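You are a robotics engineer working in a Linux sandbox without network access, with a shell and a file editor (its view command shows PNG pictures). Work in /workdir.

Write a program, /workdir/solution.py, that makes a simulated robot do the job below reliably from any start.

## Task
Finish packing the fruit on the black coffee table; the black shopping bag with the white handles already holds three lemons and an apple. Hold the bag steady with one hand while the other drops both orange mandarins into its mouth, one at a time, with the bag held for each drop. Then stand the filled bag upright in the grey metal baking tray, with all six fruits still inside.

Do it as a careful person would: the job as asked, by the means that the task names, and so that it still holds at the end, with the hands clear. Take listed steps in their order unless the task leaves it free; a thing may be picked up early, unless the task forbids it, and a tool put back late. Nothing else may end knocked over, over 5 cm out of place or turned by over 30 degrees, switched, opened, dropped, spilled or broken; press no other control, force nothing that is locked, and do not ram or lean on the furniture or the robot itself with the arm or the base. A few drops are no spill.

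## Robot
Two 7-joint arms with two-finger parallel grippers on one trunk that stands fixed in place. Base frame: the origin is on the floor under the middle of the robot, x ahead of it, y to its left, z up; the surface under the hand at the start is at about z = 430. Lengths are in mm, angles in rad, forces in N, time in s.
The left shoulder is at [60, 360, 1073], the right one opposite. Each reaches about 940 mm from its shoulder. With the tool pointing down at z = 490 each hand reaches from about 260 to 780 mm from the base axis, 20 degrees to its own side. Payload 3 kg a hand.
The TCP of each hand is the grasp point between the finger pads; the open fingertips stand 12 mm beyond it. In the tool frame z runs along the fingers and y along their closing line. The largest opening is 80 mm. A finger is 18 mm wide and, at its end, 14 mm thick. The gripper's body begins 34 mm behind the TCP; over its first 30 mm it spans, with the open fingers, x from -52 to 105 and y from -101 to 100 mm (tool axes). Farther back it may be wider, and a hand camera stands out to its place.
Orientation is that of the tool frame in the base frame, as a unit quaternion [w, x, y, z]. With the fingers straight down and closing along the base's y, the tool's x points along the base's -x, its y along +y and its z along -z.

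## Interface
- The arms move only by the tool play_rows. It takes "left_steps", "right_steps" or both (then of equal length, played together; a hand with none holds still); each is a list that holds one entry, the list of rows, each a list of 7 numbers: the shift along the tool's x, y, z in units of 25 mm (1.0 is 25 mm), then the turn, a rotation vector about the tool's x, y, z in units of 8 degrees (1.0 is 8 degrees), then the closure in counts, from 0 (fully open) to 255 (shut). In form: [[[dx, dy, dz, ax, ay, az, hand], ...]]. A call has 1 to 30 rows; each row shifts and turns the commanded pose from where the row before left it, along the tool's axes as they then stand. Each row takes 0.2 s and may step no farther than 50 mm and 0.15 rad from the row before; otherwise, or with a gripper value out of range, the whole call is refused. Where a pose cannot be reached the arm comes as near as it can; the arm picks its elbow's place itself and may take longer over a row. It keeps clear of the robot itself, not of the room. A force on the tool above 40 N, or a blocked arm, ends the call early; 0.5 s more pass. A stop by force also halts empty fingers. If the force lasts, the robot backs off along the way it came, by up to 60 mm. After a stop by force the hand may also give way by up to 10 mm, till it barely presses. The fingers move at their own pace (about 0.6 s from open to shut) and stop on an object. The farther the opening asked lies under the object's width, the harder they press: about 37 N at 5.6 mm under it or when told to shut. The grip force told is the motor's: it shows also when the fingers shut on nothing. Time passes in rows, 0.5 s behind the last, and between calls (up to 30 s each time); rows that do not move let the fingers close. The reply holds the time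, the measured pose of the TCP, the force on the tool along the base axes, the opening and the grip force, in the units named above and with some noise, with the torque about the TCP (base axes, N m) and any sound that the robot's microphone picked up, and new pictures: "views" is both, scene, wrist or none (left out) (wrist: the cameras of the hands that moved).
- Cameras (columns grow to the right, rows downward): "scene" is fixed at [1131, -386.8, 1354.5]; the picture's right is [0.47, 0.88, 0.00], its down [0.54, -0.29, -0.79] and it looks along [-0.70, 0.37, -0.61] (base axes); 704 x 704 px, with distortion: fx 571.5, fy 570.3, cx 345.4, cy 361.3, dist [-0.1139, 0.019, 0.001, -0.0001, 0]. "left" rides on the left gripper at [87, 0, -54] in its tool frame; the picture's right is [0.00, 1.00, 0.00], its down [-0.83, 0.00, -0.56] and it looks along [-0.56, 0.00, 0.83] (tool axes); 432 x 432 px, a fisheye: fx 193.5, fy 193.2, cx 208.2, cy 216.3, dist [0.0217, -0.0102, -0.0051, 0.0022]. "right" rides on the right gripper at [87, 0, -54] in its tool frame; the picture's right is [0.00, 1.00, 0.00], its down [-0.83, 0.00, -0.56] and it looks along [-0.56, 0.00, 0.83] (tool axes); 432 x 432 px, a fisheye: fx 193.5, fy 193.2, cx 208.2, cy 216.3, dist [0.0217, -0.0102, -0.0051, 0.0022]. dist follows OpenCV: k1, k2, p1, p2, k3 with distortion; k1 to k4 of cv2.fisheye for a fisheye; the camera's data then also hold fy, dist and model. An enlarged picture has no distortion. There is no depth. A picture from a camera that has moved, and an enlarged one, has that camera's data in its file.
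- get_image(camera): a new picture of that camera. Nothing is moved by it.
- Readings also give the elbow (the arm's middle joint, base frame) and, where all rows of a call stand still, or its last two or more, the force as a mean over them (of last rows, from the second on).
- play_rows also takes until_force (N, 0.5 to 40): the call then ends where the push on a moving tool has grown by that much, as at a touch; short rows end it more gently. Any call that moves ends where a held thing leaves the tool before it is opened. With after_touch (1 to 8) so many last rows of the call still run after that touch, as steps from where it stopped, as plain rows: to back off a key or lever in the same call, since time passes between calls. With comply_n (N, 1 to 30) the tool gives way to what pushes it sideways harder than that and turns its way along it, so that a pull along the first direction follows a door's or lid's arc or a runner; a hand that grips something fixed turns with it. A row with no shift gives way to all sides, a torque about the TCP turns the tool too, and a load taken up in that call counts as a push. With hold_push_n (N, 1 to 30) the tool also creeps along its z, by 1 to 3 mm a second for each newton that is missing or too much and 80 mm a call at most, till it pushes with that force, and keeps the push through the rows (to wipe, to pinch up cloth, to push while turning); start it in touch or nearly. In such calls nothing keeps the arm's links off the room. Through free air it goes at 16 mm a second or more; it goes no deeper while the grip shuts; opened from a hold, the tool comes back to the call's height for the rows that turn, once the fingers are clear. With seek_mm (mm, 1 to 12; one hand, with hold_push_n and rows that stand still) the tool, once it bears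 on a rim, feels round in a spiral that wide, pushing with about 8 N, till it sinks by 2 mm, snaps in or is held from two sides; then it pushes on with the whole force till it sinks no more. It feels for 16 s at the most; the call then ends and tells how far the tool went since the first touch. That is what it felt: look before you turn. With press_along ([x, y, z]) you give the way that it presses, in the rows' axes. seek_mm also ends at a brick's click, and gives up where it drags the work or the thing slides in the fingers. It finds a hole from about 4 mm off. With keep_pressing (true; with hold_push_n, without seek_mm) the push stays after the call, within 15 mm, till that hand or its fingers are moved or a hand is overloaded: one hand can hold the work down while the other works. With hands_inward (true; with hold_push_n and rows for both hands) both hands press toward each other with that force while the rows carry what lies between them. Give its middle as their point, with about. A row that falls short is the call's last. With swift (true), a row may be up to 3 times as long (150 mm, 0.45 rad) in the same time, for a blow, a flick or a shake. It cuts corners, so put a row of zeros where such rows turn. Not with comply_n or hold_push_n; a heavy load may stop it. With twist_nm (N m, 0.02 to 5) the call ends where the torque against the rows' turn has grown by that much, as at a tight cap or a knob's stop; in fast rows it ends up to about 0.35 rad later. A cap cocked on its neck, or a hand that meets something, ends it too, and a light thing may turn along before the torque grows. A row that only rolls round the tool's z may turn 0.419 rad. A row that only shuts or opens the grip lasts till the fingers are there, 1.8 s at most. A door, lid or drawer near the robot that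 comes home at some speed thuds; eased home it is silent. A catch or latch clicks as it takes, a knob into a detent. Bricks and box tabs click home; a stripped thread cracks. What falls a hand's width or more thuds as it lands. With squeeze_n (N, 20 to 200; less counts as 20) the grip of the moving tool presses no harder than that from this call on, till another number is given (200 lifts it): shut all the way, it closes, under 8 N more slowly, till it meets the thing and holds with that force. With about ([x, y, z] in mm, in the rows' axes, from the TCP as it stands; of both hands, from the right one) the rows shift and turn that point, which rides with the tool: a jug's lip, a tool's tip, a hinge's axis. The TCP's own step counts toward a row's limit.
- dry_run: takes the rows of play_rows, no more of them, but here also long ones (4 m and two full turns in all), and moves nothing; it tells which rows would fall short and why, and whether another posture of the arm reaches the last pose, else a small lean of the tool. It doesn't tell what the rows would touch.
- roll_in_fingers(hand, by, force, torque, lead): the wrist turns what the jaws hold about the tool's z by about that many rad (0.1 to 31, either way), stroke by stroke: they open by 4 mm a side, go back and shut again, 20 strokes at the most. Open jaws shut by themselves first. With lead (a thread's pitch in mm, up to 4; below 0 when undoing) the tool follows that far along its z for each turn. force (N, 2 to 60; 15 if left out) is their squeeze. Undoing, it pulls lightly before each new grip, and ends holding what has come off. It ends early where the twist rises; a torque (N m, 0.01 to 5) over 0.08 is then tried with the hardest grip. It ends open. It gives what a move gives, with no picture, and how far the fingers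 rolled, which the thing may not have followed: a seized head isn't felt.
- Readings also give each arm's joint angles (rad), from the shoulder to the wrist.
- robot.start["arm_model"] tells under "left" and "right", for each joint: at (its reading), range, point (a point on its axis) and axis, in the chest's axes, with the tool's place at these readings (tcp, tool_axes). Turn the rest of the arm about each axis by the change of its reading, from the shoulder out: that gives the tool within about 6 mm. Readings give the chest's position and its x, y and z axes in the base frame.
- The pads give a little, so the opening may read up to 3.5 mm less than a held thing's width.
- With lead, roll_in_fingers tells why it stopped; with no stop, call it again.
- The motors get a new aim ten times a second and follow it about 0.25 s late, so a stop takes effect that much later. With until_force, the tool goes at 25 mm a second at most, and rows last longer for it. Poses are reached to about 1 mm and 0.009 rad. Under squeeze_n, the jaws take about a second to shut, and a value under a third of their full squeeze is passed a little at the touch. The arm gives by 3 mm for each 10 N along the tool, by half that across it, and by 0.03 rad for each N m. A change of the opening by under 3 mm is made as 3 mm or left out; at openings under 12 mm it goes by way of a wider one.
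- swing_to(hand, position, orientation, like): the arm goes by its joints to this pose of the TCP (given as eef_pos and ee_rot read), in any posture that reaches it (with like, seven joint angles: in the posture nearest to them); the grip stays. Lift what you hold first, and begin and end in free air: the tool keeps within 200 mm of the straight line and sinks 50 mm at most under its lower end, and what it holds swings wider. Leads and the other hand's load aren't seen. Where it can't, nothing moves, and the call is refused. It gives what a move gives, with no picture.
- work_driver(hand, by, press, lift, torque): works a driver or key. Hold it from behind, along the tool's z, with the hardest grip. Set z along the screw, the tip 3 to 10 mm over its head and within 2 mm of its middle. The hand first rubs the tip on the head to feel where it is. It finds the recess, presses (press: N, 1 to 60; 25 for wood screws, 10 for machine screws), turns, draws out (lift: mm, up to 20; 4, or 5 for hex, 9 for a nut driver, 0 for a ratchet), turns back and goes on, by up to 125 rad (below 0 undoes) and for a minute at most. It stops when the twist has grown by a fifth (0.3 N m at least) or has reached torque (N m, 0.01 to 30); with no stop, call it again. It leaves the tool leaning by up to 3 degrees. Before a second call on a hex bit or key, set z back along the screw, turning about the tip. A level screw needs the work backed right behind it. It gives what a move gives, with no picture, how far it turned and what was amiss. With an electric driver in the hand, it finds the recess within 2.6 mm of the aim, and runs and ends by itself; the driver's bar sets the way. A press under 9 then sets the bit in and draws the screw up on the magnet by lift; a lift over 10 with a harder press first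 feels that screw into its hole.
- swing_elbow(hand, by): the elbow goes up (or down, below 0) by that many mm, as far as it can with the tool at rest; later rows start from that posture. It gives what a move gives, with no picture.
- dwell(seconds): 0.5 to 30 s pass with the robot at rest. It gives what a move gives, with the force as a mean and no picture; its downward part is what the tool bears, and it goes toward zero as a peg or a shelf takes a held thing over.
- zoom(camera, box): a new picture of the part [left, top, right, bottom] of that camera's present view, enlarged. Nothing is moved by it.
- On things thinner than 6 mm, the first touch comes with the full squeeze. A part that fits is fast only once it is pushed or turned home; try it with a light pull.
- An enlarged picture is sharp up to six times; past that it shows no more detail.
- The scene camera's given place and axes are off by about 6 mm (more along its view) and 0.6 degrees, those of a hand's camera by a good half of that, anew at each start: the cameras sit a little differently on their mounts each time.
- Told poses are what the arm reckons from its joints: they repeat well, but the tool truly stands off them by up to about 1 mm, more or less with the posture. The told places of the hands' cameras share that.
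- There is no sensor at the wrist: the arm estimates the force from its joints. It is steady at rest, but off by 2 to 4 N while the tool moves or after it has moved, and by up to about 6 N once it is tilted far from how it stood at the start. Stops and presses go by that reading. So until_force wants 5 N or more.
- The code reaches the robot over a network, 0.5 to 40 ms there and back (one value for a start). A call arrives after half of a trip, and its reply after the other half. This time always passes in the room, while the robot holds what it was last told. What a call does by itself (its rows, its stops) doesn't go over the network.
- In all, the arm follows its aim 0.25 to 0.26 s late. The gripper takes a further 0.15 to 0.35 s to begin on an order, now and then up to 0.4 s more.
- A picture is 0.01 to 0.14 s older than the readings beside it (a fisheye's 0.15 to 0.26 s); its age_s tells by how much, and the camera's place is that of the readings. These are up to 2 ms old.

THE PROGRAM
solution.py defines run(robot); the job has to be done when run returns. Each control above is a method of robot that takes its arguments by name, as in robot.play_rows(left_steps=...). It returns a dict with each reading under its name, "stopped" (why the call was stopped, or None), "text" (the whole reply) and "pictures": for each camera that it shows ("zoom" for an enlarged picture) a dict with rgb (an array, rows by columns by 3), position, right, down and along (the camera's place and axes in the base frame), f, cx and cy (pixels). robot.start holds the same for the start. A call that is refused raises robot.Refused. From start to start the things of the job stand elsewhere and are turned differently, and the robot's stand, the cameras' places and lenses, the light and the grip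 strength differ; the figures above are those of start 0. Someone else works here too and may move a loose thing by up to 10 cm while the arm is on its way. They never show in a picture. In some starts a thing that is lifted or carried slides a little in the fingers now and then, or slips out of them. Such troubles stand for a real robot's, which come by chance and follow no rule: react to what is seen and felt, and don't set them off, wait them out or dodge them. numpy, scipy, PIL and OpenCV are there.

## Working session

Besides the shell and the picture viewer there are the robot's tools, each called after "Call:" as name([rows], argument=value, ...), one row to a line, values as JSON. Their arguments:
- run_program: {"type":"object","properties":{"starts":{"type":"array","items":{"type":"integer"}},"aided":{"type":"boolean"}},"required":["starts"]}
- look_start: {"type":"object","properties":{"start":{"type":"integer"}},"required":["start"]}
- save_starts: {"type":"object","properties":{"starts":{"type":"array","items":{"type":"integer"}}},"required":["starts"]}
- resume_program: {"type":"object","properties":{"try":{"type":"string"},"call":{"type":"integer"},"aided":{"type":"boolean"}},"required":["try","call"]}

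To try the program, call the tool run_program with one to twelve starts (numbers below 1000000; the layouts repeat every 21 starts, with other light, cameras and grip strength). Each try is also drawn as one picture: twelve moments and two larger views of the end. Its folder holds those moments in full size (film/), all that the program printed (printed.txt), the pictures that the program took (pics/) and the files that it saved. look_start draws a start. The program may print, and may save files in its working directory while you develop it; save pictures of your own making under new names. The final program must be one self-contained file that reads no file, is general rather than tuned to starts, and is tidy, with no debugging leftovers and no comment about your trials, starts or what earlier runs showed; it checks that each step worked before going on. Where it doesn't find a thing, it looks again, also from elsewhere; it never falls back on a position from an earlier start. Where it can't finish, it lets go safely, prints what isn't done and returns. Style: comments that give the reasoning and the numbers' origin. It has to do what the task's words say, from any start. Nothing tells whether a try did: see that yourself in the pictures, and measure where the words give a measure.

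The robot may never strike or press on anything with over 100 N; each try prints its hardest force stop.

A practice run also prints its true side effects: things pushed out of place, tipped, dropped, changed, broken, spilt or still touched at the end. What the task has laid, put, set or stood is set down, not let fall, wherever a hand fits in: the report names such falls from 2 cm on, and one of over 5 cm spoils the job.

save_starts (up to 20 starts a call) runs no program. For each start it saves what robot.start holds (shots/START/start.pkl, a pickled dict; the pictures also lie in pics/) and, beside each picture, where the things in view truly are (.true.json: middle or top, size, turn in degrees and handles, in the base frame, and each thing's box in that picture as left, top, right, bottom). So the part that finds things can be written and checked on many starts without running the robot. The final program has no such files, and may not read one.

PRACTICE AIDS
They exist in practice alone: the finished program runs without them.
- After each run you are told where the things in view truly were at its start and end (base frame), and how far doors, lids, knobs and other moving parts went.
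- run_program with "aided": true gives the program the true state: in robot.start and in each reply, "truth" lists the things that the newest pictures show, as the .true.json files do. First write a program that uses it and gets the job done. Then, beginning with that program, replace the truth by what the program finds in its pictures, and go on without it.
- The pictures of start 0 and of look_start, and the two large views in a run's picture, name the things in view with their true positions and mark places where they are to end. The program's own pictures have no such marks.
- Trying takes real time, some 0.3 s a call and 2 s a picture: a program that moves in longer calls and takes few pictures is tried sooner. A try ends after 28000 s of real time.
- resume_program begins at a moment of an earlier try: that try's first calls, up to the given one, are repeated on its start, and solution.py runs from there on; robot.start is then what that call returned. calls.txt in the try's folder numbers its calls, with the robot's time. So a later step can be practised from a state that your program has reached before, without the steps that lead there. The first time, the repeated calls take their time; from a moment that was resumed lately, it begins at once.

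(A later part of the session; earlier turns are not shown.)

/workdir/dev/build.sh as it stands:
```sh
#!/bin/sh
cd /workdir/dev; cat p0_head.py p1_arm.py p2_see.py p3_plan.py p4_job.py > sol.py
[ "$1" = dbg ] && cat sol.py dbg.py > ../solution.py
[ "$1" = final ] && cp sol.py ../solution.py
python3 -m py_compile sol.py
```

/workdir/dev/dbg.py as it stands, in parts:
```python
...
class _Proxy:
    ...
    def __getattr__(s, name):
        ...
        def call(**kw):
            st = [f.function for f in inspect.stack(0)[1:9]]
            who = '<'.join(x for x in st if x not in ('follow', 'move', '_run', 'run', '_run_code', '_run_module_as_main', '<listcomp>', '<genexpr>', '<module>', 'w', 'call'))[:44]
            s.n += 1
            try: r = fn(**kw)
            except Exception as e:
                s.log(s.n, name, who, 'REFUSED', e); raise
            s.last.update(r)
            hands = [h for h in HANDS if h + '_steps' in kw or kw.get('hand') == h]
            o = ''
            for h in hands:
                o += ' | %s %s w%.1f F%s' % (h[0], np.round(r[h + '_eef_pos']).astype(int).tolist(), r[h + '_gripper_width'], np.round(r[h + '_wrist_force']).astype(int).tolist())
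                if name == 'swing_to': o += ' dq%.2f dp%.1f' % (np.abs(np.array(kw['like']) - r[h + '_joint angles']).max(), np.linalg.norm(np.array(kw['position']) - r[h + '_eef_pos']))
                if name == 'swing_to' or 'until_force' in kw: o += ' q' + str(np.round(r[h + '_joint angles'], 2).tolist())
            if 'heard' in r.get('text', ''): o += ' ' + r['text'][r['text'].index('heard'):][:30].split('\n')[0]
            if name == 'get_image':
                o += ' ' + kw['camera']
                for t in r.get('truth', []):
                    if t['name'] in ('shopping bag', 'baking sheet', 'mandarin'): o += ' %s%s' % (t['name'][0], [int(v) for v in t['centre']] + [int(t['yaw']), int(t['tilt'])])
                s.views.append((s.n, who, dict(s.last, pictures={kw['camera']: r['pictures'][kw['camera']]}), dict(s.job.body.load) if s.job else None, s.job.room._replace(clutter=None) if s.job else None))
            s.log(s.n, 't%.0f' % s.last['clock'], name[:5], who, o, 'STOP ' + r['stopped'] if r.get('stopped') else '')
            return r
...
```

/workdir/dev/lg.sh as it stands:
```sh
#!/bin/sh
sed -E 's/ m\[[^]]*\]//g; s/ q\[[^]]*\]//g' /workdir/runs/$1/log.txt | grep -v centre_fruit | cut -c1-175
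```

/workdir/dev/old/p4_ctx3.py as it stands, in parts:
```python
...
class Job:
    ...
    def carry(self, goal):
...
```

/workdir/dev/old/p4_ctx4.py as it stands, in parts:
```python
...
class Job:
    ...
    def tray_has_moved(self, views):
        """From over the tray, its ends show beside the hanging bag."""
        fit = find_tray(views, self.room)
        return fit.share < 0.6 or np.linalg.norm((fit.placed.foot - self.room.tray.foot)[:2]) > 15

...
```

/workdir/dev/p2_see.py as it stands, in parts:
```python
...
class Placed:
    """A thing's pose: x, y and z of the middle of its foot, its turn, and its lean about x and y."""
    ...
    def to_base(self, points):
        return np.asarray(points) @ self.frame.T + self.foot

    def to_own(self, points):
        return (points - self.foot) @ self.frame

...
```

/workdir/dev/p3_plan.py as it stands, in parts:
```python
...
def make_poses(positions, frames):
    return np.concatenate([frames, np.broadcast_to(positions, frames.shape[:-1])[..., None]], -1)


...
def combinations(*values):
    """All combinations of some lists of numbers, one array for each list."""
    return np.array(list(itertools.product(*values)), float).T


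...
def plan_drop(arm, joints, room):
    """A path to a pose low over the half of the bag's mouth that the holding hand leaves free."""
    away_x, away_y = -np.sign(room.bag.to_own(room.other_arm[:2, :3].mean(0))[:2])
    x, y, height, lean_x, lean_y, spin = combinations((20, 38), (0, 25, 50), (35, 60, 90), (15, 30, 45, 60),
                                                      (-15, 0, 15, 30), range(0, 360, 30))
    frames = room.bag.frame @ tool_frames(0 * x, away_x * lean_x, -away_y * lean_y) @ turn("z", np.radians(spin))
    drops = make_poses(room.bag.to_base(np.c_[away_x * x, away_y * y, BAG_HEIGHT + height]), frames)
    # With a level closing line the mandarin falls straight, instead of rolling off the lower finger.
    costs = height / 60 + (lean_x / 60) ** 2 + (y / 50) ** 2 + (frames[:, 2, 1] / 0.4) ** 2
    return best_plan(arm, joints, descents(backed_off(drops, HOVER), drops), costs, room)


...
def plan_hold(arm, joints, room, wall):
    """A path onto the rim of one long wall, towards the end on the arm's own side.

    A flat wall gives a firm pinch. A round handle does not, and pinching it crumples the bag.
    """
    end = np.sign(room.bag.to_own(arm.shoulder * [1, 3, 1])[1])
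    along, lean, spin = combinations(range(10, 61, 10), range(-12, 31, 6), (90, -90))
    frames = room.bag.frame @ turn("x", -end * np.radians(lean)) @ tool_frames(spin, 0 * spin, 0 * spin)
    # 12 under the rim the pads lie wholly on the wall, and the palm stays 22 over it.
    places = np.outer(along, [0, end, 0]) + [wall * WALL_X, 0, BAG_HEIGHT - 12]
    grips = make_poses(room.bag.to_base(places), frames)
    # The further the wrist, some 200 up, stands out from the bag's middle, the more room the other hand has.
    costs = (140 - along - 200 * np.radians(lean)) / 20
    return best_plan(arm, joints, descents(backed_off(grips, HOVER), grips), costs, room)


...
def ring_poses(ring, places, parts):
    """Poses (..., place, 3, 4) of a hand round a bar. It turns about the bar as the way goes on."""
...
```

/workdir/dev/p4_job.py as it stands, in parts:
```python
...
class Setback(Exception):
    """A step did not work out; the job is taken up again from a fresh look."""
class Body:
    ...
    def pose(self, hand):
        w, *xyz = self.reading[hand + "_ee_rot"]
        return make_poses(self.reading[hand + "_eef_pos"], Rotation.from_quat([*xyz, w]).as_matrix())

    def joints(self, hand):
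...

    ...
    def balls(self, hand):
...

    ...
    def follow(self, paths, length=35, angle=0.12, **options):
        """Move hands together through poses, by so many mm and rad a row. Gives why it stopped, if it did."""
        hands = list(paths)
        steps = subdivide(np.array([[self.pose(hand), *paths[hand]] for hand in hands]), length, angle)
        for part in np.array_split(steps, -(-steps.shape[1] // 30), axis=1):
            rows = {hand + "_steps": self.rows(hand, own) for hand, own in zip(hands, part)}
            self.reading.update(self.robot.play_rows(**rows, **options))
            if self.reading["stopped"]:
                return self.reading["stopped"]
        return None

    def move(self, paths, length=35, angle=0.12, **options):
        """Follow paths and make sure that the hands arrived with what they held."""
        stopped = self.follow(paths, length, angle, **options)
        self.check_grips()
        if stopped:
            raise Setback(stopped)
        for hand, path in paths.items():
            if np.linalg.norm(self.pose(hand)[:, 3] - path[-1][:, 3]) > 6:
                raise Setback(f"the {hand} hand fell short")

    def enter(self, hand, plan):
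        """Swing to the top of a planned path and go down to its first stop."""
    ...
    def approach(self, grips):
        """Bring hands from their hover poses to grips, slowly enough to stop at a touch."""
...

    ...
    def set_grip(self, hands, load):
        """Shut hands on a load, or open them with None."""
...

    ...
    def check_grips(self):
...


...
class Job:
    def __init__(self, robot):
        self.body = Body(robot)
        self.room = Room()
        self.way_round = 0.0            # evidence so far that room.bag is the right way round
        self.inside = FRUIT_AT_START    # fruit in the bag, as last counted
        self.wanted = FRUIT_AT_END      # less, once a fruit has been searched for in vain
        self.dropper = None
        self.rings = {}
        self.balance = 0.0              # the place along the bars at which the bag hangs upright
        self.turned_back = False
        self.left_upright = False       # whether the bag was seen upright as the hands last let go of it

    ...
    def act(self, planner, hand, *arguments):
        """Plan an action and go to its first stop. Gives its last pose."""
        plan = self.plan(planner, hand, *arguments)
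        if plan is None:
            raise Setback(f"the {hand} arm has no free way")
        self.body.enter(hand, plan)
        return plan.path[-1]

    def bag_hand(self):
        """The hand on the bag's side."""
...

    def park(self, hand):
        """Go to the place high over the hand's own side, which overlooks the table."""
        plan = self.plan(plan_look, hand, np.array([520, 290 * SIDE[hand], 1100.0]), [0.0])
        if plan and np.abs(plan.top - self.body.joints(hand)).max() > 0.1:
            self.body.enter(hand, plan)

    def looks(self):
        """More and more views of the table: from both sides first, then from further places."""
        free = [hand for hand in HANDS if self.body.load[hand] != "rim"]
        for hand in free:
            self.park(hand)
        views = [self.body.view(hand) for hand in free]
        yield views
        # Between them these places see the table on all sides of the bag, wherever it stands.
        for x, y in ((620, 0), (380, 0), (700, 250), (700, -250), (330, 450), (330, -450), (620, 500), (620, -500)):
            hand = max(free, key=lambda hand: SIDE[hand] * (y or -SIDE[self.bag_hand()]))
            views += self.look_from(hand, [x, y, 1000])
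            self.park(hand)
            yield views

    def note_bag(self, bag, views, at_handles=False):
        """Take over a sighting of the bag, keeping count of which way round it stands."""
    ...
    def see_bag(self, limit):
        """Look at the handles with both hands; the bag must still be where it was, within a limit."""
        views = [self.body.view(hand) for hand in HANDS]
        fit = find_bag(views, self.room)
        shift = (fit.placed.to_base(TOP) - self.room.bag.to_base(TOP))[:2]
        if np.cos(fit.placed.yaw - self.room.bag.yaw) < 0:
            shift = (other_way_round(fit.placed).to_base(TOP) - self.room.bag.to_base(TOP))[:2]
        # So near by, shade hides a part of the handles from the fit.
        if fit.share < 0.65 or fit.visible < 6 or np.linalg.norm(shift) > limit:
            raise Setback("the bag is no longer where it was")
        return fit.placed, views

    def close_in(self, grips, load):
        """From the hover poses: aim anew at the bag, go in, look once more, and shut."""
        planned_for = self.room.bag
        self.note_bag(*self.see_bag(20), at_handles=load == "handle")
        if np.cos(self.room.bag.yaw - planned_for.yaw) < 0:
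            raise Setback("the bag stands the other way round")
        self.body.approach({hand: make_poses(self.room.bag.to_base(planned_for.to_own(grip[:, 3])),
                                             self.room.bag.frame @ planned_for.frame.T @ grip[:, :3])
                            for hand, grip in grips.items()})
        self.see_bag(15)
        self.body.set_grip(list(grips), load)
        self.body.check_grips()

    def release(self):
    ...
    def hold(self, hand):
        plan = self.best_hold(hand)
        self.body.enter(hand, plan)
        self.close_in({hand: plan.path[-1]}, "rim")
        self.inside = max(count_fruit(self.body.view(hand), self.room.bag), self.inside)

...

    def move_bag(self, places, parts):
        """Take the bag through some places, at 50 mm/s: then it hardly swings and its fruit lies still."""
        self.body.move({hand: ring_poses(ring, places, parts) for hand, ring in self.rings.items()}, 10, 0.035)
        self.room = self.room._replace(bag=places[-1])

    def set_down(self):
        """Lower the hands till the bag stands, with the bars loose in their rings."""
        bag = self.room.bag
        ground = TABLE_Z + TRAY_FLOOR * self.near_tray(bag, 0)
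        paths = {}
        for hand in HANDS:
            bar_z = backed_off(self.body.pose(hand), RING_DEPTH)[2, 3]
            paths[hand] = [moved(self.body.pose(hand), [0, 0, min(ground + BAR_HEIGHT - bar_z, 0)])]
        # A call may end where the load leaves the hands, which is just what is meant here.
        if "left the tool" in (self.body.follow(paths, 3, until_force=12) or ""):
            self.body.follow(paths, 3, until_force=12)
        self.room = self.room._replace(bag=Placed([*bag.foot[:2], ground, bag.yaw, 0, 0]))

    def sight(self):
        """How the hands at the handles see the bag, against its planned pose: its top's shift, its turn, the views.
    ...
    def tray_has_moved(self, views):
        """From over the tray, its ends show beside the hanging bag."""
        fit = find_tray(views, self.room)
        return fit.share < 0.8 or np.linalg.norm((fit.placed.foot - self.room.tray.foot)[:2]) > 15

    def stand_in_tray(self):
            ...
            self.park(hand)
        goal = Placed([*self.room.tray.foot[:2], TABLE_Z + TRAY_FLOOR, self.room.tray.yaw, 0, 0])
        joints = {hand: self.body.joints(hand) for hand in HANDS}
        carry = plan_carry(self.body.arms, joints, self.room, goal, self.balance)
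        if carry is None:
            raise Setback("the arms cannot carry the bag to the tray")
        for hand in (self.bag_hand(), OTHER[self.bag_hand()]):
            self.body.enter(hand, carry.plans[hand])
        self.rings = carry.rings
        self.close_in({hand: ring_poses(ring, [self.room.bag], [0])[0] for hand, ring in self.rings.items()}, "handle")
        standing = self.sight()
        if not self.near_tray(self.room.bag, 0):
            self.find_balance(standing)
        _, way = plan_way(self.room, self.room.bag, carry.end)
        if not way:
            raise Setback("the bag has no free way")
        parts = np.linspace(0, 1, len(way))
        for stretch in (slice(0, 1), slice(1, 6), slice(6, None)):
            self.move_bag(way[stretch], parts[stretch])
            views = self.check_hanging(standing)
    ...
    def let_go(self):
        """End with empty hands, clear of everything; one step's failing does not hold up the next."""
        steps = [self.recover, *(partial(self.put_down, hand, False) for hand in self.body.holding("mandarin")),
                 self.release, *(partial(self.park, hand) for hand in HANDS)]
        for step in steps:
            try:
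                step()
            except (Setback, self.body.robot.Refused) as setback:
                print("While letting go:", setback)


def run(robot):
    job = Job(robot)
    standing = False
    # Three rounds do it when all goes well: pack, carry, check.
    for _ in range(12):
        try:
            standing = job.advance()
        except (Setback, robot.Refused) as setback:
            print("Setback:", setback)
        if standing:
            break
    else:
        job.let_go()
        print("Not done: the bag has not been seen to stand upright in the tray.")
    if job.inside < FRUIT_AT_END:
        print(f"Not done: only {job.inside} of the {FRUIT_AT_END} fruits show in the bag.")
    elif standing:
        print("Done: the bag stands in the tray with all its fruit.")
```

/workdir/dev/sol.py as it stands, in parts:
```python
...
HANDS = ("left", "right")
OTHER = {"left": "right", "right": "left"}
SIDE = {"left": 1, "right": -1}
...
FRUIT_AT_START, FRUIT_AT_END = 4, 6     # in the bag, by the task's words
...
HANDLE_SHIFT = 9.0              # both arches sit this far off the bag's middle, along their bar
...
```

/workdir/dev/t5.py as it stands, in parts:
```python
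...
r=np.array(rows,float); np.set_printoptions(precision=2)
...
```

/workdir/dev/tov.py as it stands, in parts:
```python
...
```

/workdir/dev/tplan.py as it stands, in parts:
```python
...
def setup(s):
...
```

```bash
cd /workdir/dev; python3 - <<'EOF'
s=open('p4_job.py').read()
def rep(a,b):
    global s
    assert s.count(a)==1,(s.count(a),a)
    s=s.replace(a,b)
rep('''            if self.reading["stopped"]:
                return self.reading["stopped"]
        return None
''','''            if self.reading["stopped"]:
                return self.reading["stopped"]
            for hand, own in zip(hands, part):
                if np.linalg.norm(self.pose(hand)[:, 3] - own[-1, :, 3]) > 8:
                    return f"the {hand} hand fell short"
        return None
''')
rep('''        if stopped:
            raise Setback(stopped)
        for hand, path in paths.items():
            if np.linalg.norm(self.pose(hand)[:, 3] - path[-1][:, 3]) > 6:
                raise Setback(f"the {hand} hand fell short")
''','''        if stopped:
            raise Setback(stopped)
''')
rep('''        self.balance = 0.0              # the place along the bars at which the bag hangs upright
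''','''        # The place along the bars at which the bag hangs upright: first guessed between their middle and its own.
        self.balance = HANDLE_SHIFT / 2
''')
rep('''        plan = self.plan(planner, hand, *arguments)
        if plan is None:
            raise Setback(f"the {hand} arm has no free way")
''','''        plan = self.plan(planner, hand, *arguments)
        if plan is None:
            self.park(hand)     # a swing that is blocked from here may be free from there
            plan = self.plan(planner, hand, *arguments)
        if plan is None:
            raise Setback(f"the {hand} arm has no free way")
''')
rep('''    def park(self, hand):
        """Go to the place high over the hand's own side, which overlooks the table."""
        plan = self.plan(plan_look, hand, np.array([520, 290 * SIDE[hand], 1100.0]), [0.0])
        if plan and np.abs(plan.top - self.body.joints(hand)).max() > 0.1:
            self.body.enter(hand, plan)
''','''    def park(self, *hands):
        """Go to the places high over the hands' own sides, which overlook the table."""
        # The first hand gets a second turn, in case the other one was in its way.
        for hand in hands + hands[:-1]:
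            plan = self.plan(plan_look, hand, np.array([520, 290 * SIDE[hand], 1100.0]), [0.0])
            if plan and np.abs(plan.top - self.body.joints(hand)).max() > 0.1:
                self.body.enter(hand, plan)
''')
rep('''        for hand in free:
            self.park(hand)
        views =''','''        self.park(*free)
        views =''')
rep('''        for hand in HANDS:
            self.park(hand)
        goal =''','''        self.park(*HANDS)
        goal =''')
rep('''self.release, *(partial(self.park, hand) for hand in HANDS)]''','''self.release, partial(self.park, *HANDS)]''')
rep('''        if fit.share < 0.65 or fit.visible < 6 or''','''        if fit.share < 0.5 or fit.visible < 6 or''')
rep('''    def close_in(self, grips, load):
        """From the hover poses: aim anew at the bag, go in, look once more, and shut."""
        planned_for = self.room.bag
        self.note_bag(*self.see_bag(20), at_handles=load == "handle")
        if np.cos(self.room.bag.yaw - planned_for.yaw) < 0:
            raise Setback("the bag stands the other way round")
        self.body.approach({hand: make_poses(self.room.bag.to_base(planned_for.to_own(grip[:, 3])),
                                             self.room.bag.frame @ planned_for.frame.T @ grip[:, :3])
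                            for hand, grip in grips.items()})
        self.see_bag(15)
        self.body.set_grip(list(grips), load)
        self.body.check_grips()
''','''    def close_in(self, grips, load, limit):
        """Go in from the hover poses, see that the bag is still there, and shut."""
        self.body.approach(grips)
        self.see_bag(limit)
        self.body.set_grip(list(grips), load)
        self.body.check_grips()
''')
rep('''        self.close_in({hand: plan.path[-1]}, "rim")
''','''        # From here too little of the handles shows to aim by; the open fingers leave the wall 38 a side.
        self.see_bag(30)
        self.close_in({hand: plan.path[-1]}, "rim", 30)
''')
rep('''        self.rings = carry.rings
        self.close_in({hand: ring_poses(ring, [self.room.bag], [0])[0] for hand, ring in self.rings.items()}, "handle")
        standing = self.sight()
''','''        self.take_handles(carry.rings)
        standing = self.sight()
''')
rep('''    def move_bag(self, places, parts):''','''    def take_handles(self, rings):
        """From the hover poses, where both bars show best: aim anew, and close the rings round them."""
        planned_yaw = self.room.bag.yaw
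        self.note_bag(*self.see_bag(20), at_handles=True)
        if np.cos(self.room.bag.yaw - planned_yaw) < 0:
            raise Setback("the bag stands the other way round")
        self.rings = rings
        self.close_in({hand: ring_poses(rings[hand], [self.room.bag], [0])[0] for hand in HANDS}, "handle", 15)

    def move_bag(self, places, parts):''')
rep('''        # A call may end where the load leaves the hands, which is just what is meant here.
        if "left the tool" in (self.body.follow(paths, 3, until_force=12) or ""):
            self.body.follow(paths, 3, until_force=12)
''','''        # Only a force means that it stands; a call also ends where the load leaves the hands.
        if "force" not in (self.body.follow(paths, 3, until_force=12) or "force"):
            self.body.follow(paths, 3, until_force=12)
''')
rep("return fit.share < 0.8 or np.linalg.norm","return fit.share < 0.6 or np.linalg.norm")
rep('''    if job.inside < FRUIT_AT_END:
        print(f"Not done: only {job.inside} of the {FRUIT_AT_END} fruits show in the bag.")
''','''    if job.room.mandarins:
        print(f"Not done: {len(job.room.mandarins)} of the mandarins still lie on the table.")
    elif job.inside < FRUIT_AT_END:
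        print(f"Not confirmed: {job.inside} of the {FRUIT_AT_END} fruits show in the bag; one may hide another.")
''')
open('p4_job.py','w').write(s)
s=open('p3_plan.py').read()
rep('''    # The further the wrist, some 200 up, stands out from the bag's middle, the more room the other hand has.
    costs = (140 - along - 200 * np.radians(lean)) / 20
''','''    # The further the forearm, some 400 up, stands out from the bag's middle, the more room the other hand has.
    costs = (200 - along - 400 * np.radians(lean)) / 20
''')
rep('''    x, y, height, lean_x, lean_y, spin = combinations((20, 38), (0, 25, 50), (35, 60, 90), (15, 30, 45, 60),
                                                      (-15, 0, 15, 30), range(0, 360, 30))
''','''    x, y, height, lean_x, lean_y, spin = combinations((25, 42), (0, 25, 50), (45, 70, 100), (15, 30, 45),
                                                      (0, 15, 30, 45), range(0, 360, 20))
''')
rep('''    costs = height / 60 + (lean_x / 60) ** 2 + (y / 50) ** 2 + (frames[:, 2, 1] / 0.4) ** 2
''','''    # The other fruit lies at the bag's ends, so its middle is preferred.
    costs = height / 60 + (lean_x / 60) ** 2 + (y / 35) ** 2 + (frames[:, 2, 1] / 0.4) ** 2
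''')
open('p3_plan.py','w').write(s)
s=open('dbg.py').read()
rep('''            if name == 'get_image':''','''            if 'short by' in r.get('text', ''): o += ' SHORT ' + r['text'][r['text'].index('short by') - 30:][:60].split('\\n')[0]
            if name == 'get_image':''')
open('dbg.py','w').write(s)
EOF
./build.sh dbg; cat > tplan4.py <<'EOF'
from tplan import *
rng=np.random.default_rng(0)
for s in map(int,sys.argv[1:]):
    room0,A,Q=setup(s); ho='left' if room0.bag.foot[1]>0 else 'right'; dr=OTHER[ho]; o='%2d'%s
    for k in range(3):
        room=room0._replace(bag=Placed(room0.bag.pose+np.r_[rng.normal(0,4,2),0,rng.normal(0,0.025),0,0]))
        best=(np.inf,)
        for wall in (-1,1):
            hp=plan_hold(A[ho],Q[ho],room._replace(other_arm=A[dr].balls(Q[dr])),wall)
            if hp is None: continue
            p=plan_drop(A[dr],Q[dr],room._replace(other_arm=A[ho].balls(hp.bottom)))
            if p and hp.cost+p.cost<best[0]: best=(hp.cost+p.cost,hp,p)
        if len(best)==1: o+=' | NONE'; continue
        _,hp,p=best; g=hp.path[-1]
        o+=' | h%.1f %s l%.0f d%.1f %s'%(hp.cost,room.bag.to_own(g[:,3])[:2].round().astype(int).tolist(),abs((room.bag.frame.T@g[:,2]*58)[1]),p.cost,room.bag.to_own(p.path[-1][:,3]).round().astype(int).tolist())
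    print(o,flush=True)
EOF
export OMP_NUM_THREADS=1; python3 tplan4.py 0 1 2 3 4 5 6 7 8 9 10 > o1.txt & python3 tplan4.py 11 12 13 14 15 16 17 18 19 20 > o2.txt; wait; cat o1.txt o2.txt
```

```text
 0 | h4.7 [98, 40] l18 d5.3 [-42, -25, 346] | h4.7 [98, 40] l18 d5.4 [-42, -25, 346] | h4.7 [98, 40] l18 d5.6 [-42, -25, 346]
 1 | h4.8 [-98, 50] l18 d1.9 [42, 0, 371] | h4.8 [-98, 50] l18 d1.9 [42, 0, 371] | h4.7 [-98, 50] l18 d1.9 [42, 0, 371]
 2 | h4.6 [98, 40] l18 d2.5 [-42, 0, 371] | h4.6 [98, 40] l18 d2.5 [-42, 0, 371] | h4.6 [98, 40] l18 d2.6 [-42, 0, 371]
 3 | h5.1 [-98, 50] l18 d1.6 [42, 0, 371] | h5.0 [-98, 50] l18 d1.6 [42, 0, 371] | h4.8 [-98, 50] l18 d1.9 [42, 0, 371]
 4 | h4.7 [98, 40] l18 d3.8 [-42, -25, 346] | h6.0 [-98, 40] l12 d1.9 [42, 0, 371] | h5.6 [-98, 50] l12 d1.7 [42, 0, 371]
 5 | h4.6 [98, 40] l18 d2.4 [-42, 0, 371] | h4.6 [98, 40] l18 d2.5 [-42, 0, 371] | h4.6 [98, 40] l18 d2.5 [-42, 0, 371]
 6 | h4.7 [98, 40] l18 d2.5 [-42, 0, 371] | h4.6 [98, 40] l18 d2.6 [-42, 0, 371] | h4.7 [98, 40] l18 d2.4 [-42, 0, 371]
 7 | h4.6 [98, 40] l18 d2.6 [-42, 0, 371] | h4.6 [98, 40] l18 d2.5 [-42, 0, 371] | h4.6 [98, 40] l18 d2.5 [-42, 0, 371]
 8 | h4.1 [-98, 50] l18 d3.4 [42, -25, 401] | h4.1 [-98, 50] l18 d3.2 [42, 0, 371] | h4.1 [-98, 50] l18 d3.3 [42, 0, 371]
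 9 | h4.9 [-98, 50] l18 d1.9 [42, 0, 371] | h5.1 [-98, 50] l18 d1.9 [42, 0, 371] | h5.0 [-98, 50] l18 d1.9 [42, 0, 371]
10 | h4.6 [98, 40] l18 d2.5 [-42, 0, 371] | h4.6 [98, 40] l18 d2.4 [-42, 0, 371] | h4.6 [98, 40] l18 d2.6 [-42, 0, 371]
11 | h4.7 [-98, 50] l18 d1.9 [42, 0, 371] | h4.6 [-98, 50] l18 d1.9 [42, 0, 371] | h4.6 [-98, 50] l18 d1.9 [42, 0, 371]
12 | h4.7 [98, 40] l18 d3.8 [-42, 0, 346] | h4.7 [98, 40] l18 d3.7 [-42, -25, 371] | h4.7 [98, 40] l18 d3.7 [-42, -25, 371]
13 | h4.8 [98, 40] l18 d4.6 [-42, -25, 371] | h4.8 [98, 40] l18 d4.7 [-42, -25, 371] | h4.8 [98, 40] l18 d4.7 [-42, -25, 371]
14 | h4.7 [98, 40] l18 d2.6 [-42, 0, 371] | h4.7 [98, 40] l18 d2.6 [-42, 0, 371] | h4.6 [98, 40] l18 d2.5 [-42, 0, 371]
15 | h4.6 [98, 40] l18 d2.5 [-42, 0, 371] | h4.6 [98, 40] l18 d2.4 [-42, 0, 371] | h4.6 [98, 40] l18 d2.5 [-42, 0, 371]
16 | h6.1 [-98, 40] l12 d1.9 [42, 0, 371] | h5.5 [-98, 40] l18 d1.6 [42, 0, 371] | h5.6 [-98, 50] l12 d1.7 [42, 0, 371]
17 | h4.7 [98, 40] l18 d4.7 [-42, -25, 346] | h4.7 [98, 40] l18 d4.8 [-42, -25, 346] | h4.7 [98, 40] l18 d4.4 [-42, -25, 346]
18 | h4.7 [98, 40] l18 d4.4 [-42, -25, 371] | h4.7 [98, 40] l18 d4.3 [-42, -25, 346] | h4.8 [98, 40] l18 d4.6 [-42, -25, 346]
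19 | h4.7 [98, 40] l18 d4.2 [-42, -25, 346] | h4.7 [98, 40] l18 d4.4 [-42, -25, 346] | h4.7 [98, 40] l18 d4.4 [-42, -25, 346]
20 | h4.7 [98, 40] l18 d3.2 [-42, 0, 371] | h4.7 [98, 40] l18 d3.1 [-42, 0, 371] | h4.7 [98, 40] l18 d3.2 [-42, 0, 371]
```

Call:
run_program(starts=[34,42,25,26,27,31,36,37], aided=true)

```text
start 34: the program ran to its end; ended at 278 s after 165 calls; force stops 0; side effects: none; picture: runs/018_start34/film.png
truly, at the start (base frame, mm): shopping bag middle [333.0, 230.0, 619.0], turned 0.0 degrees; mandarin middle [544.0, -25.0, 454.0], turned 64.0 degrees; mandarin middle [370.0, 36.0, 454.0], turned 0.0 degrees; baking sheet middle [457.0, -258.0, 439.0], turned 9.0 degrees
truly, at the end (base frame, mm): shopping bag middle [458.0, -262.0, 623.0], turned 97.0 degrees; mandarin middle [430.0, -297.0, 462.0], turned 131.0 degrees; mandarin middle [426.0, -237.0, 466.0], turned -124.0 degrees; baking sheet middle [457.0, -258.0, 439.0], turned 9.0 degrees
Setback: the bag is no longer where it was
Setback: a fruit does not show in the bag
Not confirmed: 5 of the 6 fruits show in the bag; one may hide another.

start 42: the program ran to its end; ended at 22 s after 26 calls; force stops 0; side effects: none; picture: runs/018_start42/film.png
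truly, at the start (base frame, mm): shopping bag middle [371.0, 180.0, 619.0], turned 0.0 degrees; mandarin middle [464.0, -14.0, 454.0], turned 3.0 degrees; mandarin middle [289.0, -79.0, 454.0], turned -33.0 degrees; baking sheet middle [581.0, -319.0, 439.0], turned 81.0 degrees
truly, at the end (base frame, mm): shopping bag middle [371.0, 180.0, 619.0], turned 0.0 degrees; mandarin middle [464.0, -14.0, 454.0], turned 3.0 degrees; mandarin middle [289.0, -79.0, 454.0], turned -33.0 degrees; baking sheet middle [581.0, -319.0, 439.0], turned 81.0 degrees
Setback: one hand cannot hold the bag while the other reaches its mouth
Setback: one hand cannot hold the bag while the other reaches its mouth
Setback: one hand cannot hold the bag while the other reaches its mouth
Setback: one hand cannot hold the bag while the other reaches its mouth
Setback: one hand cannot hold the bag while the other reaches its mouth
Setback: one hand cannot hold the bag while the other reaches its mouth
Setback: one hand cannot hold the bag while the other reaches its mouth
Setback: one hand cannot hold the bag while the other reaches its mouth
Setback: one hand cannot hold the bag while the other reaches its mouth
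Setback: one hand cannot hold the bag while the other reaches its mouth
Setback: one hand cannot hold the bag while the other reaches its mouth
Setback: one hand cannot hold the bag while the other reaches its mouth
Not done: the bag has not been seen to stand upright in the tray.
Not done: 2 of the mandarins still lie on the table.

start 25: the program ran to its end; ended at 281 s after 166 calls; force stops 0; side effects: none; picture: runs/018_start25/film.png
truly, at the start (base frame, mm): shopping bag middle [472.0, 130.0, 619.0], turned 0.0 degrees; mandarin middle [631.0, -81.0, 454.0], turned 61.0 degrees; mandarin middle [496.0, -81.0, 454.0], turned 138.0 degrees; baking sheet middle [445.0, -297.0, 439.0], turned -1.0 degrees
truly, at the end (base frame, mm): shopping bag middle [448.0, -307.0, 623.0], turned 88.0 degrees; mandarin middle [465.0, -329.0, 462.0], turned 175.0 degrees; mandarin middle [423.0, -366.0, 466.0], turned 180.0 degrees; baking sheet middle [445.0, -297.0, 439.0], turned -1.0 degrees
Setback: the tray is no longer where it was
Done: the bag stands in the tray with all its fruit.

start 26: the program ran to its end; ended at 201 s after 123 calls; force stops 0; side effects: none; picture: runs/018_start26/film.png
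truly, at the start (base frame, mm): shopping bag middle [440.0, 318.0, 619.0], turned 0.0 degrees; mandarin middle [528.0, 67.0, 454.0], turned 162.0 degrees; mandarin middle [383.0, 22.0, 454.0], turned 66.0 degrees; baking sheet middle [583.0, -251.0, 439.0], turned -23.0 degrees
truly, at the end (base frame, mm): shopping bag middle [583.0, -249.0, 623.0], turned 63.0 degrees; mandarin middle [559.0, -229.0, 465.0], turned 60.0 degrees; mandarin middle [618.0, -189.0, 466.0], turned 142.0 degrees; baking sheet middle [583.0, -251.0, 439.0], turned -23.0 degrees
Setback: the bag is no longer where it was
Setback: the bag is no longer where it was
Done: the bag stands in the tray with all its fruit.

start 27: the program ran to its end; ended at 185 s after 108 calls; force stops 0; side effects: none; picture: runs/018_start27/film.png
truly, at the start (base frame, mm): shopping bag middle [440.0, 294.0, 619.0], turned 0.0 degrees; mandarin middle [580.0, 54.0, 454.0], turned 0.0 degrees; mandarin middle [359.0, 94.0, 454.0], turned -18.0 degrees; baking sheet middle [574.0, -137.0, 439.0], turned 174.0 degrees
truly, at the end (base frame, mm): shopping bag middle [576.0, -143.0, 623.0], turned 85.0 degrees; mandarin middle [545.0, -130.0, 462.0], turned -71.0 degrees; mandarin middle [604.0, -131.0, 462.0], turned -175.0 degrees; baking sheet middle [574.0, -137.0, 439.0], turned 174.0 degrees
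Done: the bag stands in the tray with all its fruit.

start 31: the program ran to its end; ended at 168 s after 105 calls; force stops 0; side effects: none; picture: runs/018_start31/film.png
truly, at the start (base frame, mm): shopping bag middle [440.0, 330.0, 619.0], turned 0.0 degrees; mandarin middle [600.0, 19.0, 454.0], turned 15.0 degrees; mandarin middle [377.0, 121.0, 454.0], turned -22.0 degrees; baking sheet middle [527.0, -328.0, 439.0], turned -96.0 degrees
truly, at the end (base frame, mm): shopping bag middle [523.0, -326.0, 623.0], turned -7.0 degrees; mandarin middle [548.0, -306.0, 462.0], turned -140.0 degrees; mandarin middle [498.0, -361.0, 462.0], turned -112.0 degrees; baking sheet middle [527.0, -328.0, 439.0], turned -96.0 degrees
Done: the bag stands in the tray with all its fruit.

start 36: the program ran to its end; ended at 364 s after 229 calls; force stops 0; side effects: none; picture: runs/018_start36/film.png
truly, at the start (base frame, mm): shopping bag middle [440.0, 299.0, 619.0], turned 0.0 degrees; mandarin middle [586.0, 106.0, 454.0], turned -6.0 degrees; mandarin middle [346.0, 92.0, 454.0], turned 54.0 degrees; baking sheet middle [607.0, -213.0, 439.0], turned 2.0 degrees
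truly, at the end (base frame, mm): shopping bag middle [598.0, -216.0, 623.0], turned 92.0 degrees; mandarin middle [614.0, -160.0, 467.0], turned 14.0 degrees; mandarin middle [565.0, -218.0, 465.0], turned 146.0 degrees; baking sheet middle [607.0, -213.0, 439.0], turned 2.0 degrees
Setback: it found no way there; nothing moved
Setback: the bag is no longer where it was
Setback: the bag is no longer where it was
Done: the bag stands in the tray with all its fruit.

start 37: the program ran to its end; ended at 556 s after 373 calls; force stops 0; side effects: none; picture: runs/018_start37/film.png
truly, at the start (base frame, mm): shopping bag middle [482.0, 130.0, 619.0], turned 0.0 degrees; mandarin middle [671.0, -60.0, 454.0], turned 138.0 degrees; mandarin middle [507.0, -72.0, 454.0], turned -142.0 degrees; baking sheet middle [532.0, -310.0, 439.0], turned 90.0 degrees
truly, at the end (base frame, mm): shopping bag middle [531.0, -311.0, 623.0], turned 0.0 degrees; mandarin middle [520.0, -291.0, 462.0], turned -53.0 degrees; mandarin middle [467.0, -347.0, 465.0], turned -16.0 degrees; baking sheet middle [532.0, -310.0, 439.0], turned 90.0 degrees
Setback: the handles have left the hands
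Setback: the bag is no longer where it was
Setback: the bag is no longer where it was
Setback: the bag is no longer where it was
Setback: the tray is no longer where it was
Setback: the bag is no longer where it was
Setback: the bag is no longer where it was
Setback: the bag is no longer where it was
Done: the bag stands in the tray with all its fruit.
```

```bash
cd /workdir/dev; ./lg.sh 018_start42 | sed -n 1,12p; for r in 34 25 26 36; do echo "=== $r"; ./lg.sh 018_start$r | grep -E -B5 "SETBACK|REFUSED" | cut -c1-150; done
```

```text
1 t2 swing enter<park<looks<survey<advance  | l [566, 290, 1008] w80.0 F[0, 0, 2] dq0.03 dp0.6 
2 t3 swing enter<park<looks<survey<advance  | r [565, -291, 1008] w80.0 F[0, 0, 0] dq0.05 dp0.7 
3 t3 get_i view<looks<survey<advance  left s[371, 180, 619, 0, 0] b[581, -319, 439, 81, 0] 
4 t3 get_i view<looks<survey<advance  right s[371, 180, 619, 0, 0] b[581, -319, 439, 81, 0] 
     find_bag ([370.4, 179.1, 429.4, -0.2, 0.4], 1.0, 24)
     upright [371.2, 176.6, 428.5, -0.1, 0.0]
     find_tray ([579.1, -323.5, 431.7, -8.6, 0.0], 1.0, 40)
     find_mandarins [[462.0, -14.0], [284.0, -82.0]]
     plan_hold None
     plan_hold (4.8, [98.0, 40.0, 289.0])
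     plan_drop None
SETBACK one hand cannot hold the bag while the other reaches its mouth
=== 34
5 t11 swing enter<hold<pack<advance  | l [435, 298, 930] w80.0 F[0, -2, 1] dq0.06 dp0.7 
6 t12 play_ enter<hold<pack<advance  | l [436, 296, 814] w80.0 F[0, -1, 2] 
7 t12 get_i view<see_bag<hold<pack<advance  left s[333, 230, 619, 0, 0] b[457, -258, 439, 9, 0] 
8 t12 get_i view<see_bag<hold<pack<advance  right s[333, 230, 619, 0, 0] b[457, -258, 439, 9, 0] 
     find_bag ([552.7, 135.8, 432.0, 76.6, 2.3], 0.67, 24)
SETBACK the bag is no longer where it was
--
117 t213 play_ retreat<look_from<look_into_bag<advance  | r [505, -261, 931] w80.0 F[-1, 2, 1] 
118 t215 swing enter<park<look_into_bag<advance  | r [565, -290, 1008] w80.0 F[-1, 0, 1] dq0.01 dp0.4 
     find_bag ([452.8, -246.1, 430.0, -82.7, 1.1], 0.88, 24)
     upright [457.8, -242.8, 431.4, -82.9, 0.0]
     count_fruit 5
SETBACK a fruit does not show in the bag
=== 25
     sight ([-0.8, 1.9, -3.5], [-0.2, 0.7, 1.9], [447.3, -298.7, 463.0, 88.9, 0.0])
     find_tray ([443.7, -337.7, 430.0, 88.1, 0.0], 0.9, 20)
95 t166 play_ move_bag<stand_in_tray<advance  | l [347, -115, 815] w0.0 F[2, -3, -5] | r [565, -227, 815] w0.0 F[-3, 2, -3] 
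96 t171 play_ move_bag<stand_in_tray<advance  | l [401, 79, 814] w0.0 F[1, -4, -4] | r [535, -127, 816] w0.0 F[-2, 2, -4] 
97 t176 play_ move_bag<stand_in_tray<advance  | l [484, 262, 815] w0.0 F[0, -3, -4] | r [484, 17, 818] w0.0 F[1, 2, -4] 
SETBACK the tray is no longer where it was
=== 26
106 t183 play_ enter<look_from<look_into_bag<advance  | r [625, -248, 844] w79.9 F[0, 0, 1] 
107 t183 get_i view<look_from<look_into_bag<advance  right s[583, -249, 623, 63, 0] b[583, -251, 439, -23, 0] 
108 t184 play_ retreat<look_from<look_into_bag<advance  | r [624, -247, 930] w79.9 F[2, -2, -1] 
109 t186 swing enter<park<look_into_bag<advance  | r [565, -290, 1008] w79.9 F[0, -1, 0] dq0.01 dp0.5 
     find_bag ([577.9, -227.9, 432.5, 59.5, 4.1], 0.75, 24)
SETBACK the bag is no longer where it was
--
113 t190 play_ enter<look_from<look_into_bag<advance  | r [625, -248, 843] w79.9 F[0, -1, 0] 
114 t190 get_i view<look_from<look_into_bag<advance  right s[583, -249, 623, 63, 0] b[583, -251, 439, -23, 0] 
115 t192 play_ retreat<look_from<look_into_bag<advance  | r [624, -247, 929] w79.9 F[0, -1, -1] 
116 t193 swing enter<park<look_into_bag<advance  | r [565, -290, 1008] w79.9 F[1, -1, 1] dq0.01 dp0.2 
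     find_bag ([570.7, -231.2, 431.4, 60.4, 3.3], 0.75, 24)
SETBACK the bag is no longer where it was
=== 36
188 t309 swing enter<park<looks<measure_tray<stand_in_tray<  | r [566, -291, 1008] w80.1 F[0, -1, 1] dq0.01 dp1.0 
     find_tray ([596.9, -209.3, 429.8, -86.8, 0.0], 0.85, 33)
     plan_carry (4.1, [596.9, -209.3, 434.0, 93.2, 0.0], [[1.0, 11.759110238459439, 1.0, 30.0, 45.0, 0.0], [-1.0, 11.759110238459439, 0.0, 15.0, 15.0,
189 t314 swing enter<stand_in_tray<advance  | r [736, -124, 930] w80.1 F[1, -1, 0] dq0.02 dp0.8 
190 t316 play_ enter<stand_in_tray<advance  | r [736, -122, 884] w80.1 F[0, 2, -1] 
191 swing_to enter<stand_in_tray<advance REFUSED it found no way there; nothing moved
--
202 t331 play_ enter<look_from<look_into_bag<advance  | r [648, -210, 844] w80.1 F[-1, -1, 1] 
203 t331 get_i view<look_from<look_into_bag<advance  right s[598, -216, 623, 92, 0] b[607, -213, 439, 2, 0] 
204 t332 play_ retreat<look_from<look_into_bag<advance  | r [648, -210, 930] w80.1 F[0, 0, 1] 
205 t334 swing enter<park<look_into_bag<advance  | r [566, -290, 1007] w80.1 F[-1, -1, 1] dq0.02 dp1.3 
     find_bag ([605.9, -232.1, 443.1, 92.3, 2.5], 0.75, 24)
SETBACK the bag is no longer where it was
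--
214 t346 play_ enter<look_from<look_into_bag<advance  | r [648, -209, 843] w80.1 F[-2, 0, 0] 
215 t346 get_i view<look_from<look_into_bag<advance  right s[598, -216, 623, 92, 0] b[607, -213, 439, 2, 0] 
216 t348 play_ retreat<look_from<look_into_bag<advance  | r [648, -210, 930] w80.1 F[0, -1, 0] 
217 t350 swing enter<park<look_into_bag<advance  | r [565, -290, 1008] w80.1 F[-1, 0, 1] dq0.02 dp0.5 
     find_bag ([615.9, -229.4, 446.6, 92.8, 3.7], 0.79, 24)
SETBACK the bag is no longer where it was
```

```bash
cd /workdir/dev; ./lg.sh 018_start37 | grep -E -B4 "SETBACK|REFUSED" | cut -c1-150; grep -h SHORT ../runs/018*/log.txt | sed -E 's/ q\[[^]]*\]//g' | cut -c1-220
```

```text
     sight ([20.7, 3.4, -6.4], [1.7, -0.6, -2.9], [497.9, 133.5, 458.0, -0.3, 0.0])
84 t127 play_ set_down<find_balance<stand_in_tray<advance  | l [493, 257, 784] w0.0 F[0, 2, 0] | r [489, 11, 784] w0.0 F[1, 0, 2] 
85 t127 get_i view<sight<find_balance<stand_in_tray<advanc  left s[496, 137, 619, 3, 0] b[532, -310, 439, 90, 0] 
86 t127 get_i view<sight<find_balance<stand_in_tray<advanc  right s[496, 137, 619, 3, 0] b[532, -310, 439, 90, 0] 
SETBACK the handles have left the hands
--
114 t165 play_ approach<close_in<take_handles<stand_in_tray  | l [488, 264, 781] w79.7 F[0, 0, -1] | r [497, 19, 782] w79.9 F[2, 0, 2] 
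115 t165 get_i view<see_bag<close_in<take_handles<stand_in_  left s[496, 137, 619, 3, 0] b[532, -310, 439, 90, 0] 
116 t165 get_i view<see_bag<close_in<take_handles<stand_in_  right s[496, 137, 619, 3, 0] b[532, -310, 439, 90, 0] 
     find_bag ([527.4, 123.2, 423.2, -2.8, 2.2], 0.82, 22)
SETBACK the bag is no longer where it was
--
143 t211 play_ approach<close_in<take_handles<stand_in_tray  | l [486, 264, 783] w79.7 F[2, 0, 1] | r [495, 18, 783] w79.9 F[2, 0, 1] 
144 t211 get_i view<see_bag<close_in<take_handles<stand_in_  left s[496, 137, 619, 3, 0] b[532, -310, 439, 90, 0] 
145 t211 get_i view<see_bag<close_in<take_handles<stand_in_  right s[496, 137, 619, 3, 0] b[532, -310, 439, 90, 0] 
     find_bag ([518.3, 126.9, 428.2, -3.3, 1.6], 0.91, 22)
SETBACK the bag is no longer where it was
--
172 t257 play_ approach<close_in<take_handles<stand_in_tray  | l [487, 264, 783] w79.7 F[0, 1, 0] | r [496, 19, 782] w79.9 F[2, 0, 2] 
173 t257 get_i view<see_bag<close_in<take_handles<stand_in_  left s[496, 137, 619, 3, 0] b[532, -310, 439, 90, 0] 
174 t257 get_i view<see_bag<close_in<take_handles<stand_in_  right s[496, 137, 619, 3, 0] b[532, -310, 439, 90, 0] 
     find_bag ([526.4, 118.3, 429.1, -15.0, 6.4], 0.79, 19)
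SETBACK the bag is no longer where it was
--
     sight ([6.8, 1.2, -2.5], [-1.3, 0.7, -2.6], [533.7, -308.6, 463.0, -0.7, 0.0])
     find_tray ([563.6, -354.6, 430.0, -88.3, 0.0], 0.71, 17)
222 t331 play_ move_bag<stand_in_tray<advance  | l [507, 35, 818] w0.0 F[2, 4, -2] | r [508, -202, 814] w0.0 F[2, -4, -2] 
223 t337 play_ move_bag<stand_in_tray<advance  | l [486, 264, 816] w0.0 F[0, 2, -3] | r [496, 18, 814] w0.0 F[2, -2, -3] 
SETBACK the tray is no longer where it was
--
255 t388 play_ approach<close_in<take_handles<stand_in_tray  | l [488, 270, 782] w79.7 F[0, 0, 0] | r [499, 24, 783] w79.7 F[1, 0, 2] 
256 t388 get_i view<see_bag<close_in<take_handles<stand_in_  left s[499, 143, 619, 3, 0] b[532, -310, 439, 90, 0] 
257 t388 get_i view<see_bag<close_in<take_handles<stand_in_  right s[499, 143, 619, 3, 0] b[532, -310, 439, 90, 0] 
     find_bag ([518.6, 131.9, 428.2, -1.9, 1.8], 0.83, 23)
SETBACK the bag is no longer where it was
--
284 t433 play_ approach<close_in<take_handles<stand_in_tray  | l [487, 270, 783] w79.7 F[0, 0, 0] | r [498, 24, 782] w79.7 F[1, 0, 3] 
285 t433 get_i view<see_bag<close_in<take_handles<stand_in_  left s[499, 143, 619, 3, 0] b[532, -310, 439, 90, 0] 
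286 t433 get_i view<see_bag<close_in<take_handles<stand_in_  right s[499, 143, 619, 3, 0] b[532, -310, 439, 90, 0] 
     find_bag ([523.7, 138.7, 429.7, -3.0, 0.6], 0.91, 22)
SETBACK the bag is no longer where it was
--
313 t479 play_ approach<close_in<take_handles<stand_in_tray  | l [487, 269, 783] w79.7 F[-1, -1, 0] | r [497, 24, 782] w79.7 F[2, 0, 1] 
314 t479 get_i view<see_bag<close_in<take_handles<stand_in_  left s[499, 143, 619, 3, 0] b[532, -310, 439, 90, 0] 
315 t479 get_i view<see_bag<close_in<take_handles<stand_in_  right s[499, 143, 619, 3, 0] b[532, -310, 439, 90, 0] 
     find_bag ([528.3, 141.5, 429.6, -3.4, 0.5], 0.86, 22)
SETBACK the bag is no longer where it was
```

```bash
cd /workdir/dev; ./lg.sh 018_start37 | awk '/plan_carry/{f=1} f' | sed -n 1,100p | grep -E "^  |left s|SETB|approach|move_bag" | sed -E 's/get_i view<([a-z_]*)<[a-z_<]* +/\1 /' | cut -c1-140; python3 tov.py 018_start37 111 112 115 116
```

```text
     plan_carry (3.8, [532.1, -308.6, 434.0, -0.6, 0.0], [[1.0, 4.5, 0.0, 15.0, 30.0, 0.0], [-1.0, 4.5, 0.0, 15.0, 30.0, 0.0]])
66 t110 see_bag left s[484, 130, 619, 0, 0] b[532, -310, 439, 90, 0] 
     find_bag ([498.3, 132.7, 426.3, -1.0, 2.3], 1.0, 24)
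     upright [486.8, 133.7, 426.6, -1.0, 0.0]
68 t111 play_ approach<close_in<take_handles<stand_in_tray  | l [494, 275, 850] w79.9 F[0, 1, 2] | r [488, -7, 849] w79.9 F[2, 0, 2] 
69 t114 play_ approach<close_in<take_handles<stand_in_tray  | l [493, 257, 782] w79.9 F[1, 1, 0] | r [489, 10, 781] w79.9 F[2, 0, 1] 
70 t114 see_bag left s[484, 130, 619, 0, 0] b[532, -310, 439, 90, 0] 
     find_bag ([502.9, 158.0, 429.5, 3.0, 3.5], 0.81, 21)
73 t120 sight left s[484, 130, 619, 0, 0] b[532, -310, 439, 90, 0] 
     sight ([-0.8, 0.6, -3.6], [-0.0, -4.9, 0.2], [486.8, 133.7, 430.0, -1.0, 0.0])
75 t121 play_ move_bag<find_balance<stand_in_tray<advance  | l [492, 257, 809] w0.0 F[0, 2, -4] | r [490, 12, 809] w0.0 F[1, -1, -3] 
76 t121 sight left s[494, 132, 642, 0, 3] b[532, -310, 439, 90, 0] 
     sight ([20.3, -2.1, -4.0], [0.4, -0.9, -3.7], [486.8, 133.7, 458.0, -1.0, 0.0])
79 t123 sight left s[490, 136, 619, 2, 0] b[532, -310, 439, 90, 0] 
     sight ([10.4, 6.8, -8.2], [0.5, -9.5, 0.9], [486.8, 133.7, 430.0, -1.0, 0.0])
81 t124 play_ move_bag<find_balance<stand_in_tray<advance  | l [493, 257, 808] w0.0 F[0, 2, -3] | r [489, 10, 808] w0.0 F[1, -2, -4] 
82 t124 sight left s[492, 135, 640, 1, 1] b[532, -310, 439, 90, 0] 
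     sight ([20.7, 3.4, -6.4], [1.7, -0.6, -2.9], [497.9, 133.5, 458.0, -0.3, 0.0])
85 t127 sight left s[496, 137, 619, 3, 0] b[532, -310, 439, 90, 0] 
SETBACK the handles have left the hands
90 t132 see_bag left s[496, 137, 619, 3, 0] b[532, -310, 439, 90, 0] 
     find_bag ([515.2, 131.8, 421.6, 1.5, 3.4], 0.88, 24)
     upright [498.0, 140.9, 423.3, 1.9, 0.0]
95 t138 looks left s[496, 137, 619, 3, 0] b[532, -310, 439, 90, 0] 
     find_bag ([498.7, 144.7, 434.5, 2.7, 0.4], 0.96, 24)
     upright [499.0, 142.3, 434.1, 2.8, 0.0]
     find_tray ([529.8, -308.5, 431.8, -0.3, 0.0], 1.0, 40)
     find_mandarins []
99 t141 look_from left s[496, 137, 619, 3, 0] b[532, -310, 439, 90, 0] 
     find_bag ([502.8, 146.0, 433.6, 2.4, 0.7], 1.0, 24)
     upright [500.1, 143.8, 433.7, 2.5, 0.0]
     count_fruit 6
     stands_in_tray (np.False_, [500.1, 143.8, 430.0, 2.5, 0.0], [532.1, -308.6, 438.0, -0.6, 0.0])
     find_tray ([533.1, -308.3, 439.1, -0.6, 0.0], 1.0, 38)
     plan_carry (3.8, [533.1, -308.3, 434.0, -0.6, 0.0], [[1.0, -6.618990255486784, 0.0, 15.0, 30.0, 0.0], [-1.0, -6.618990255486784, 0.0, 1
111 t160 see_bag left s[496, 137, 619, 3, 0] b[532, -310, 439, 90, 0] 
     find_bag ([514.5, 141.7, 425.0, 2.1, 3.0], 1.0, 24)
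     upright [498.4, 141.2, 425.6, 2.1, 0.0]
113 t162 play_ approach<close_in<take_handles<stand_in_tray  | l [487, 282, 850] w79.7 F[1, 1, 1] | r [497, 0, 850] w79.9 F[2, 0, 2] 
114 t165 play_ approach<close_in<take_handles<stand_in_tray  | l [488, 264, 781] w79.7 F[0, 0, -1] | r [497, 19, 782] w79.9 F[2, 0, 2] 
115 t165 see_bag left s[496, 137, 619, 3, 0] b[532, -310, 439, 90, 0] 
     find_bag ([527.4, 123.2, 423.2, -2.8, 2.2], 0.82, 22)
SETBACK the bag is no longer where it was
120 t173 looks left s[496, 137, 619, 3, 0] b[532, -310, 439, 90, 0] 
     find_bag ([498.1, 144.5, 434.1, 2.5, 0.3], 1.0, 24)
     upright [499.1, 142.6, 433.6, 2.6, 0.0]
     find_tray ([531.5, -309.3, 431.6, -0.2, 0.0], 0.9, 40)
     find_mandarins []
124 t176 look_from left s[496, 137, 619, 3, 0] b[532, -310, 439, 90, 0] 
     find_bag ([506.5, 146.0, 434.7, 2.4, 1.1], 1.0, 24)
     upright [501.2, 143.2, 434.9, 2.4, 0.0]
     count_fruit 6
     stands_in_tray (np.False_, [501.2, 143.2, 430.0, 2.4, 0.0], [533.1, -308.3, 439.1, -0.6, 0.0])
```

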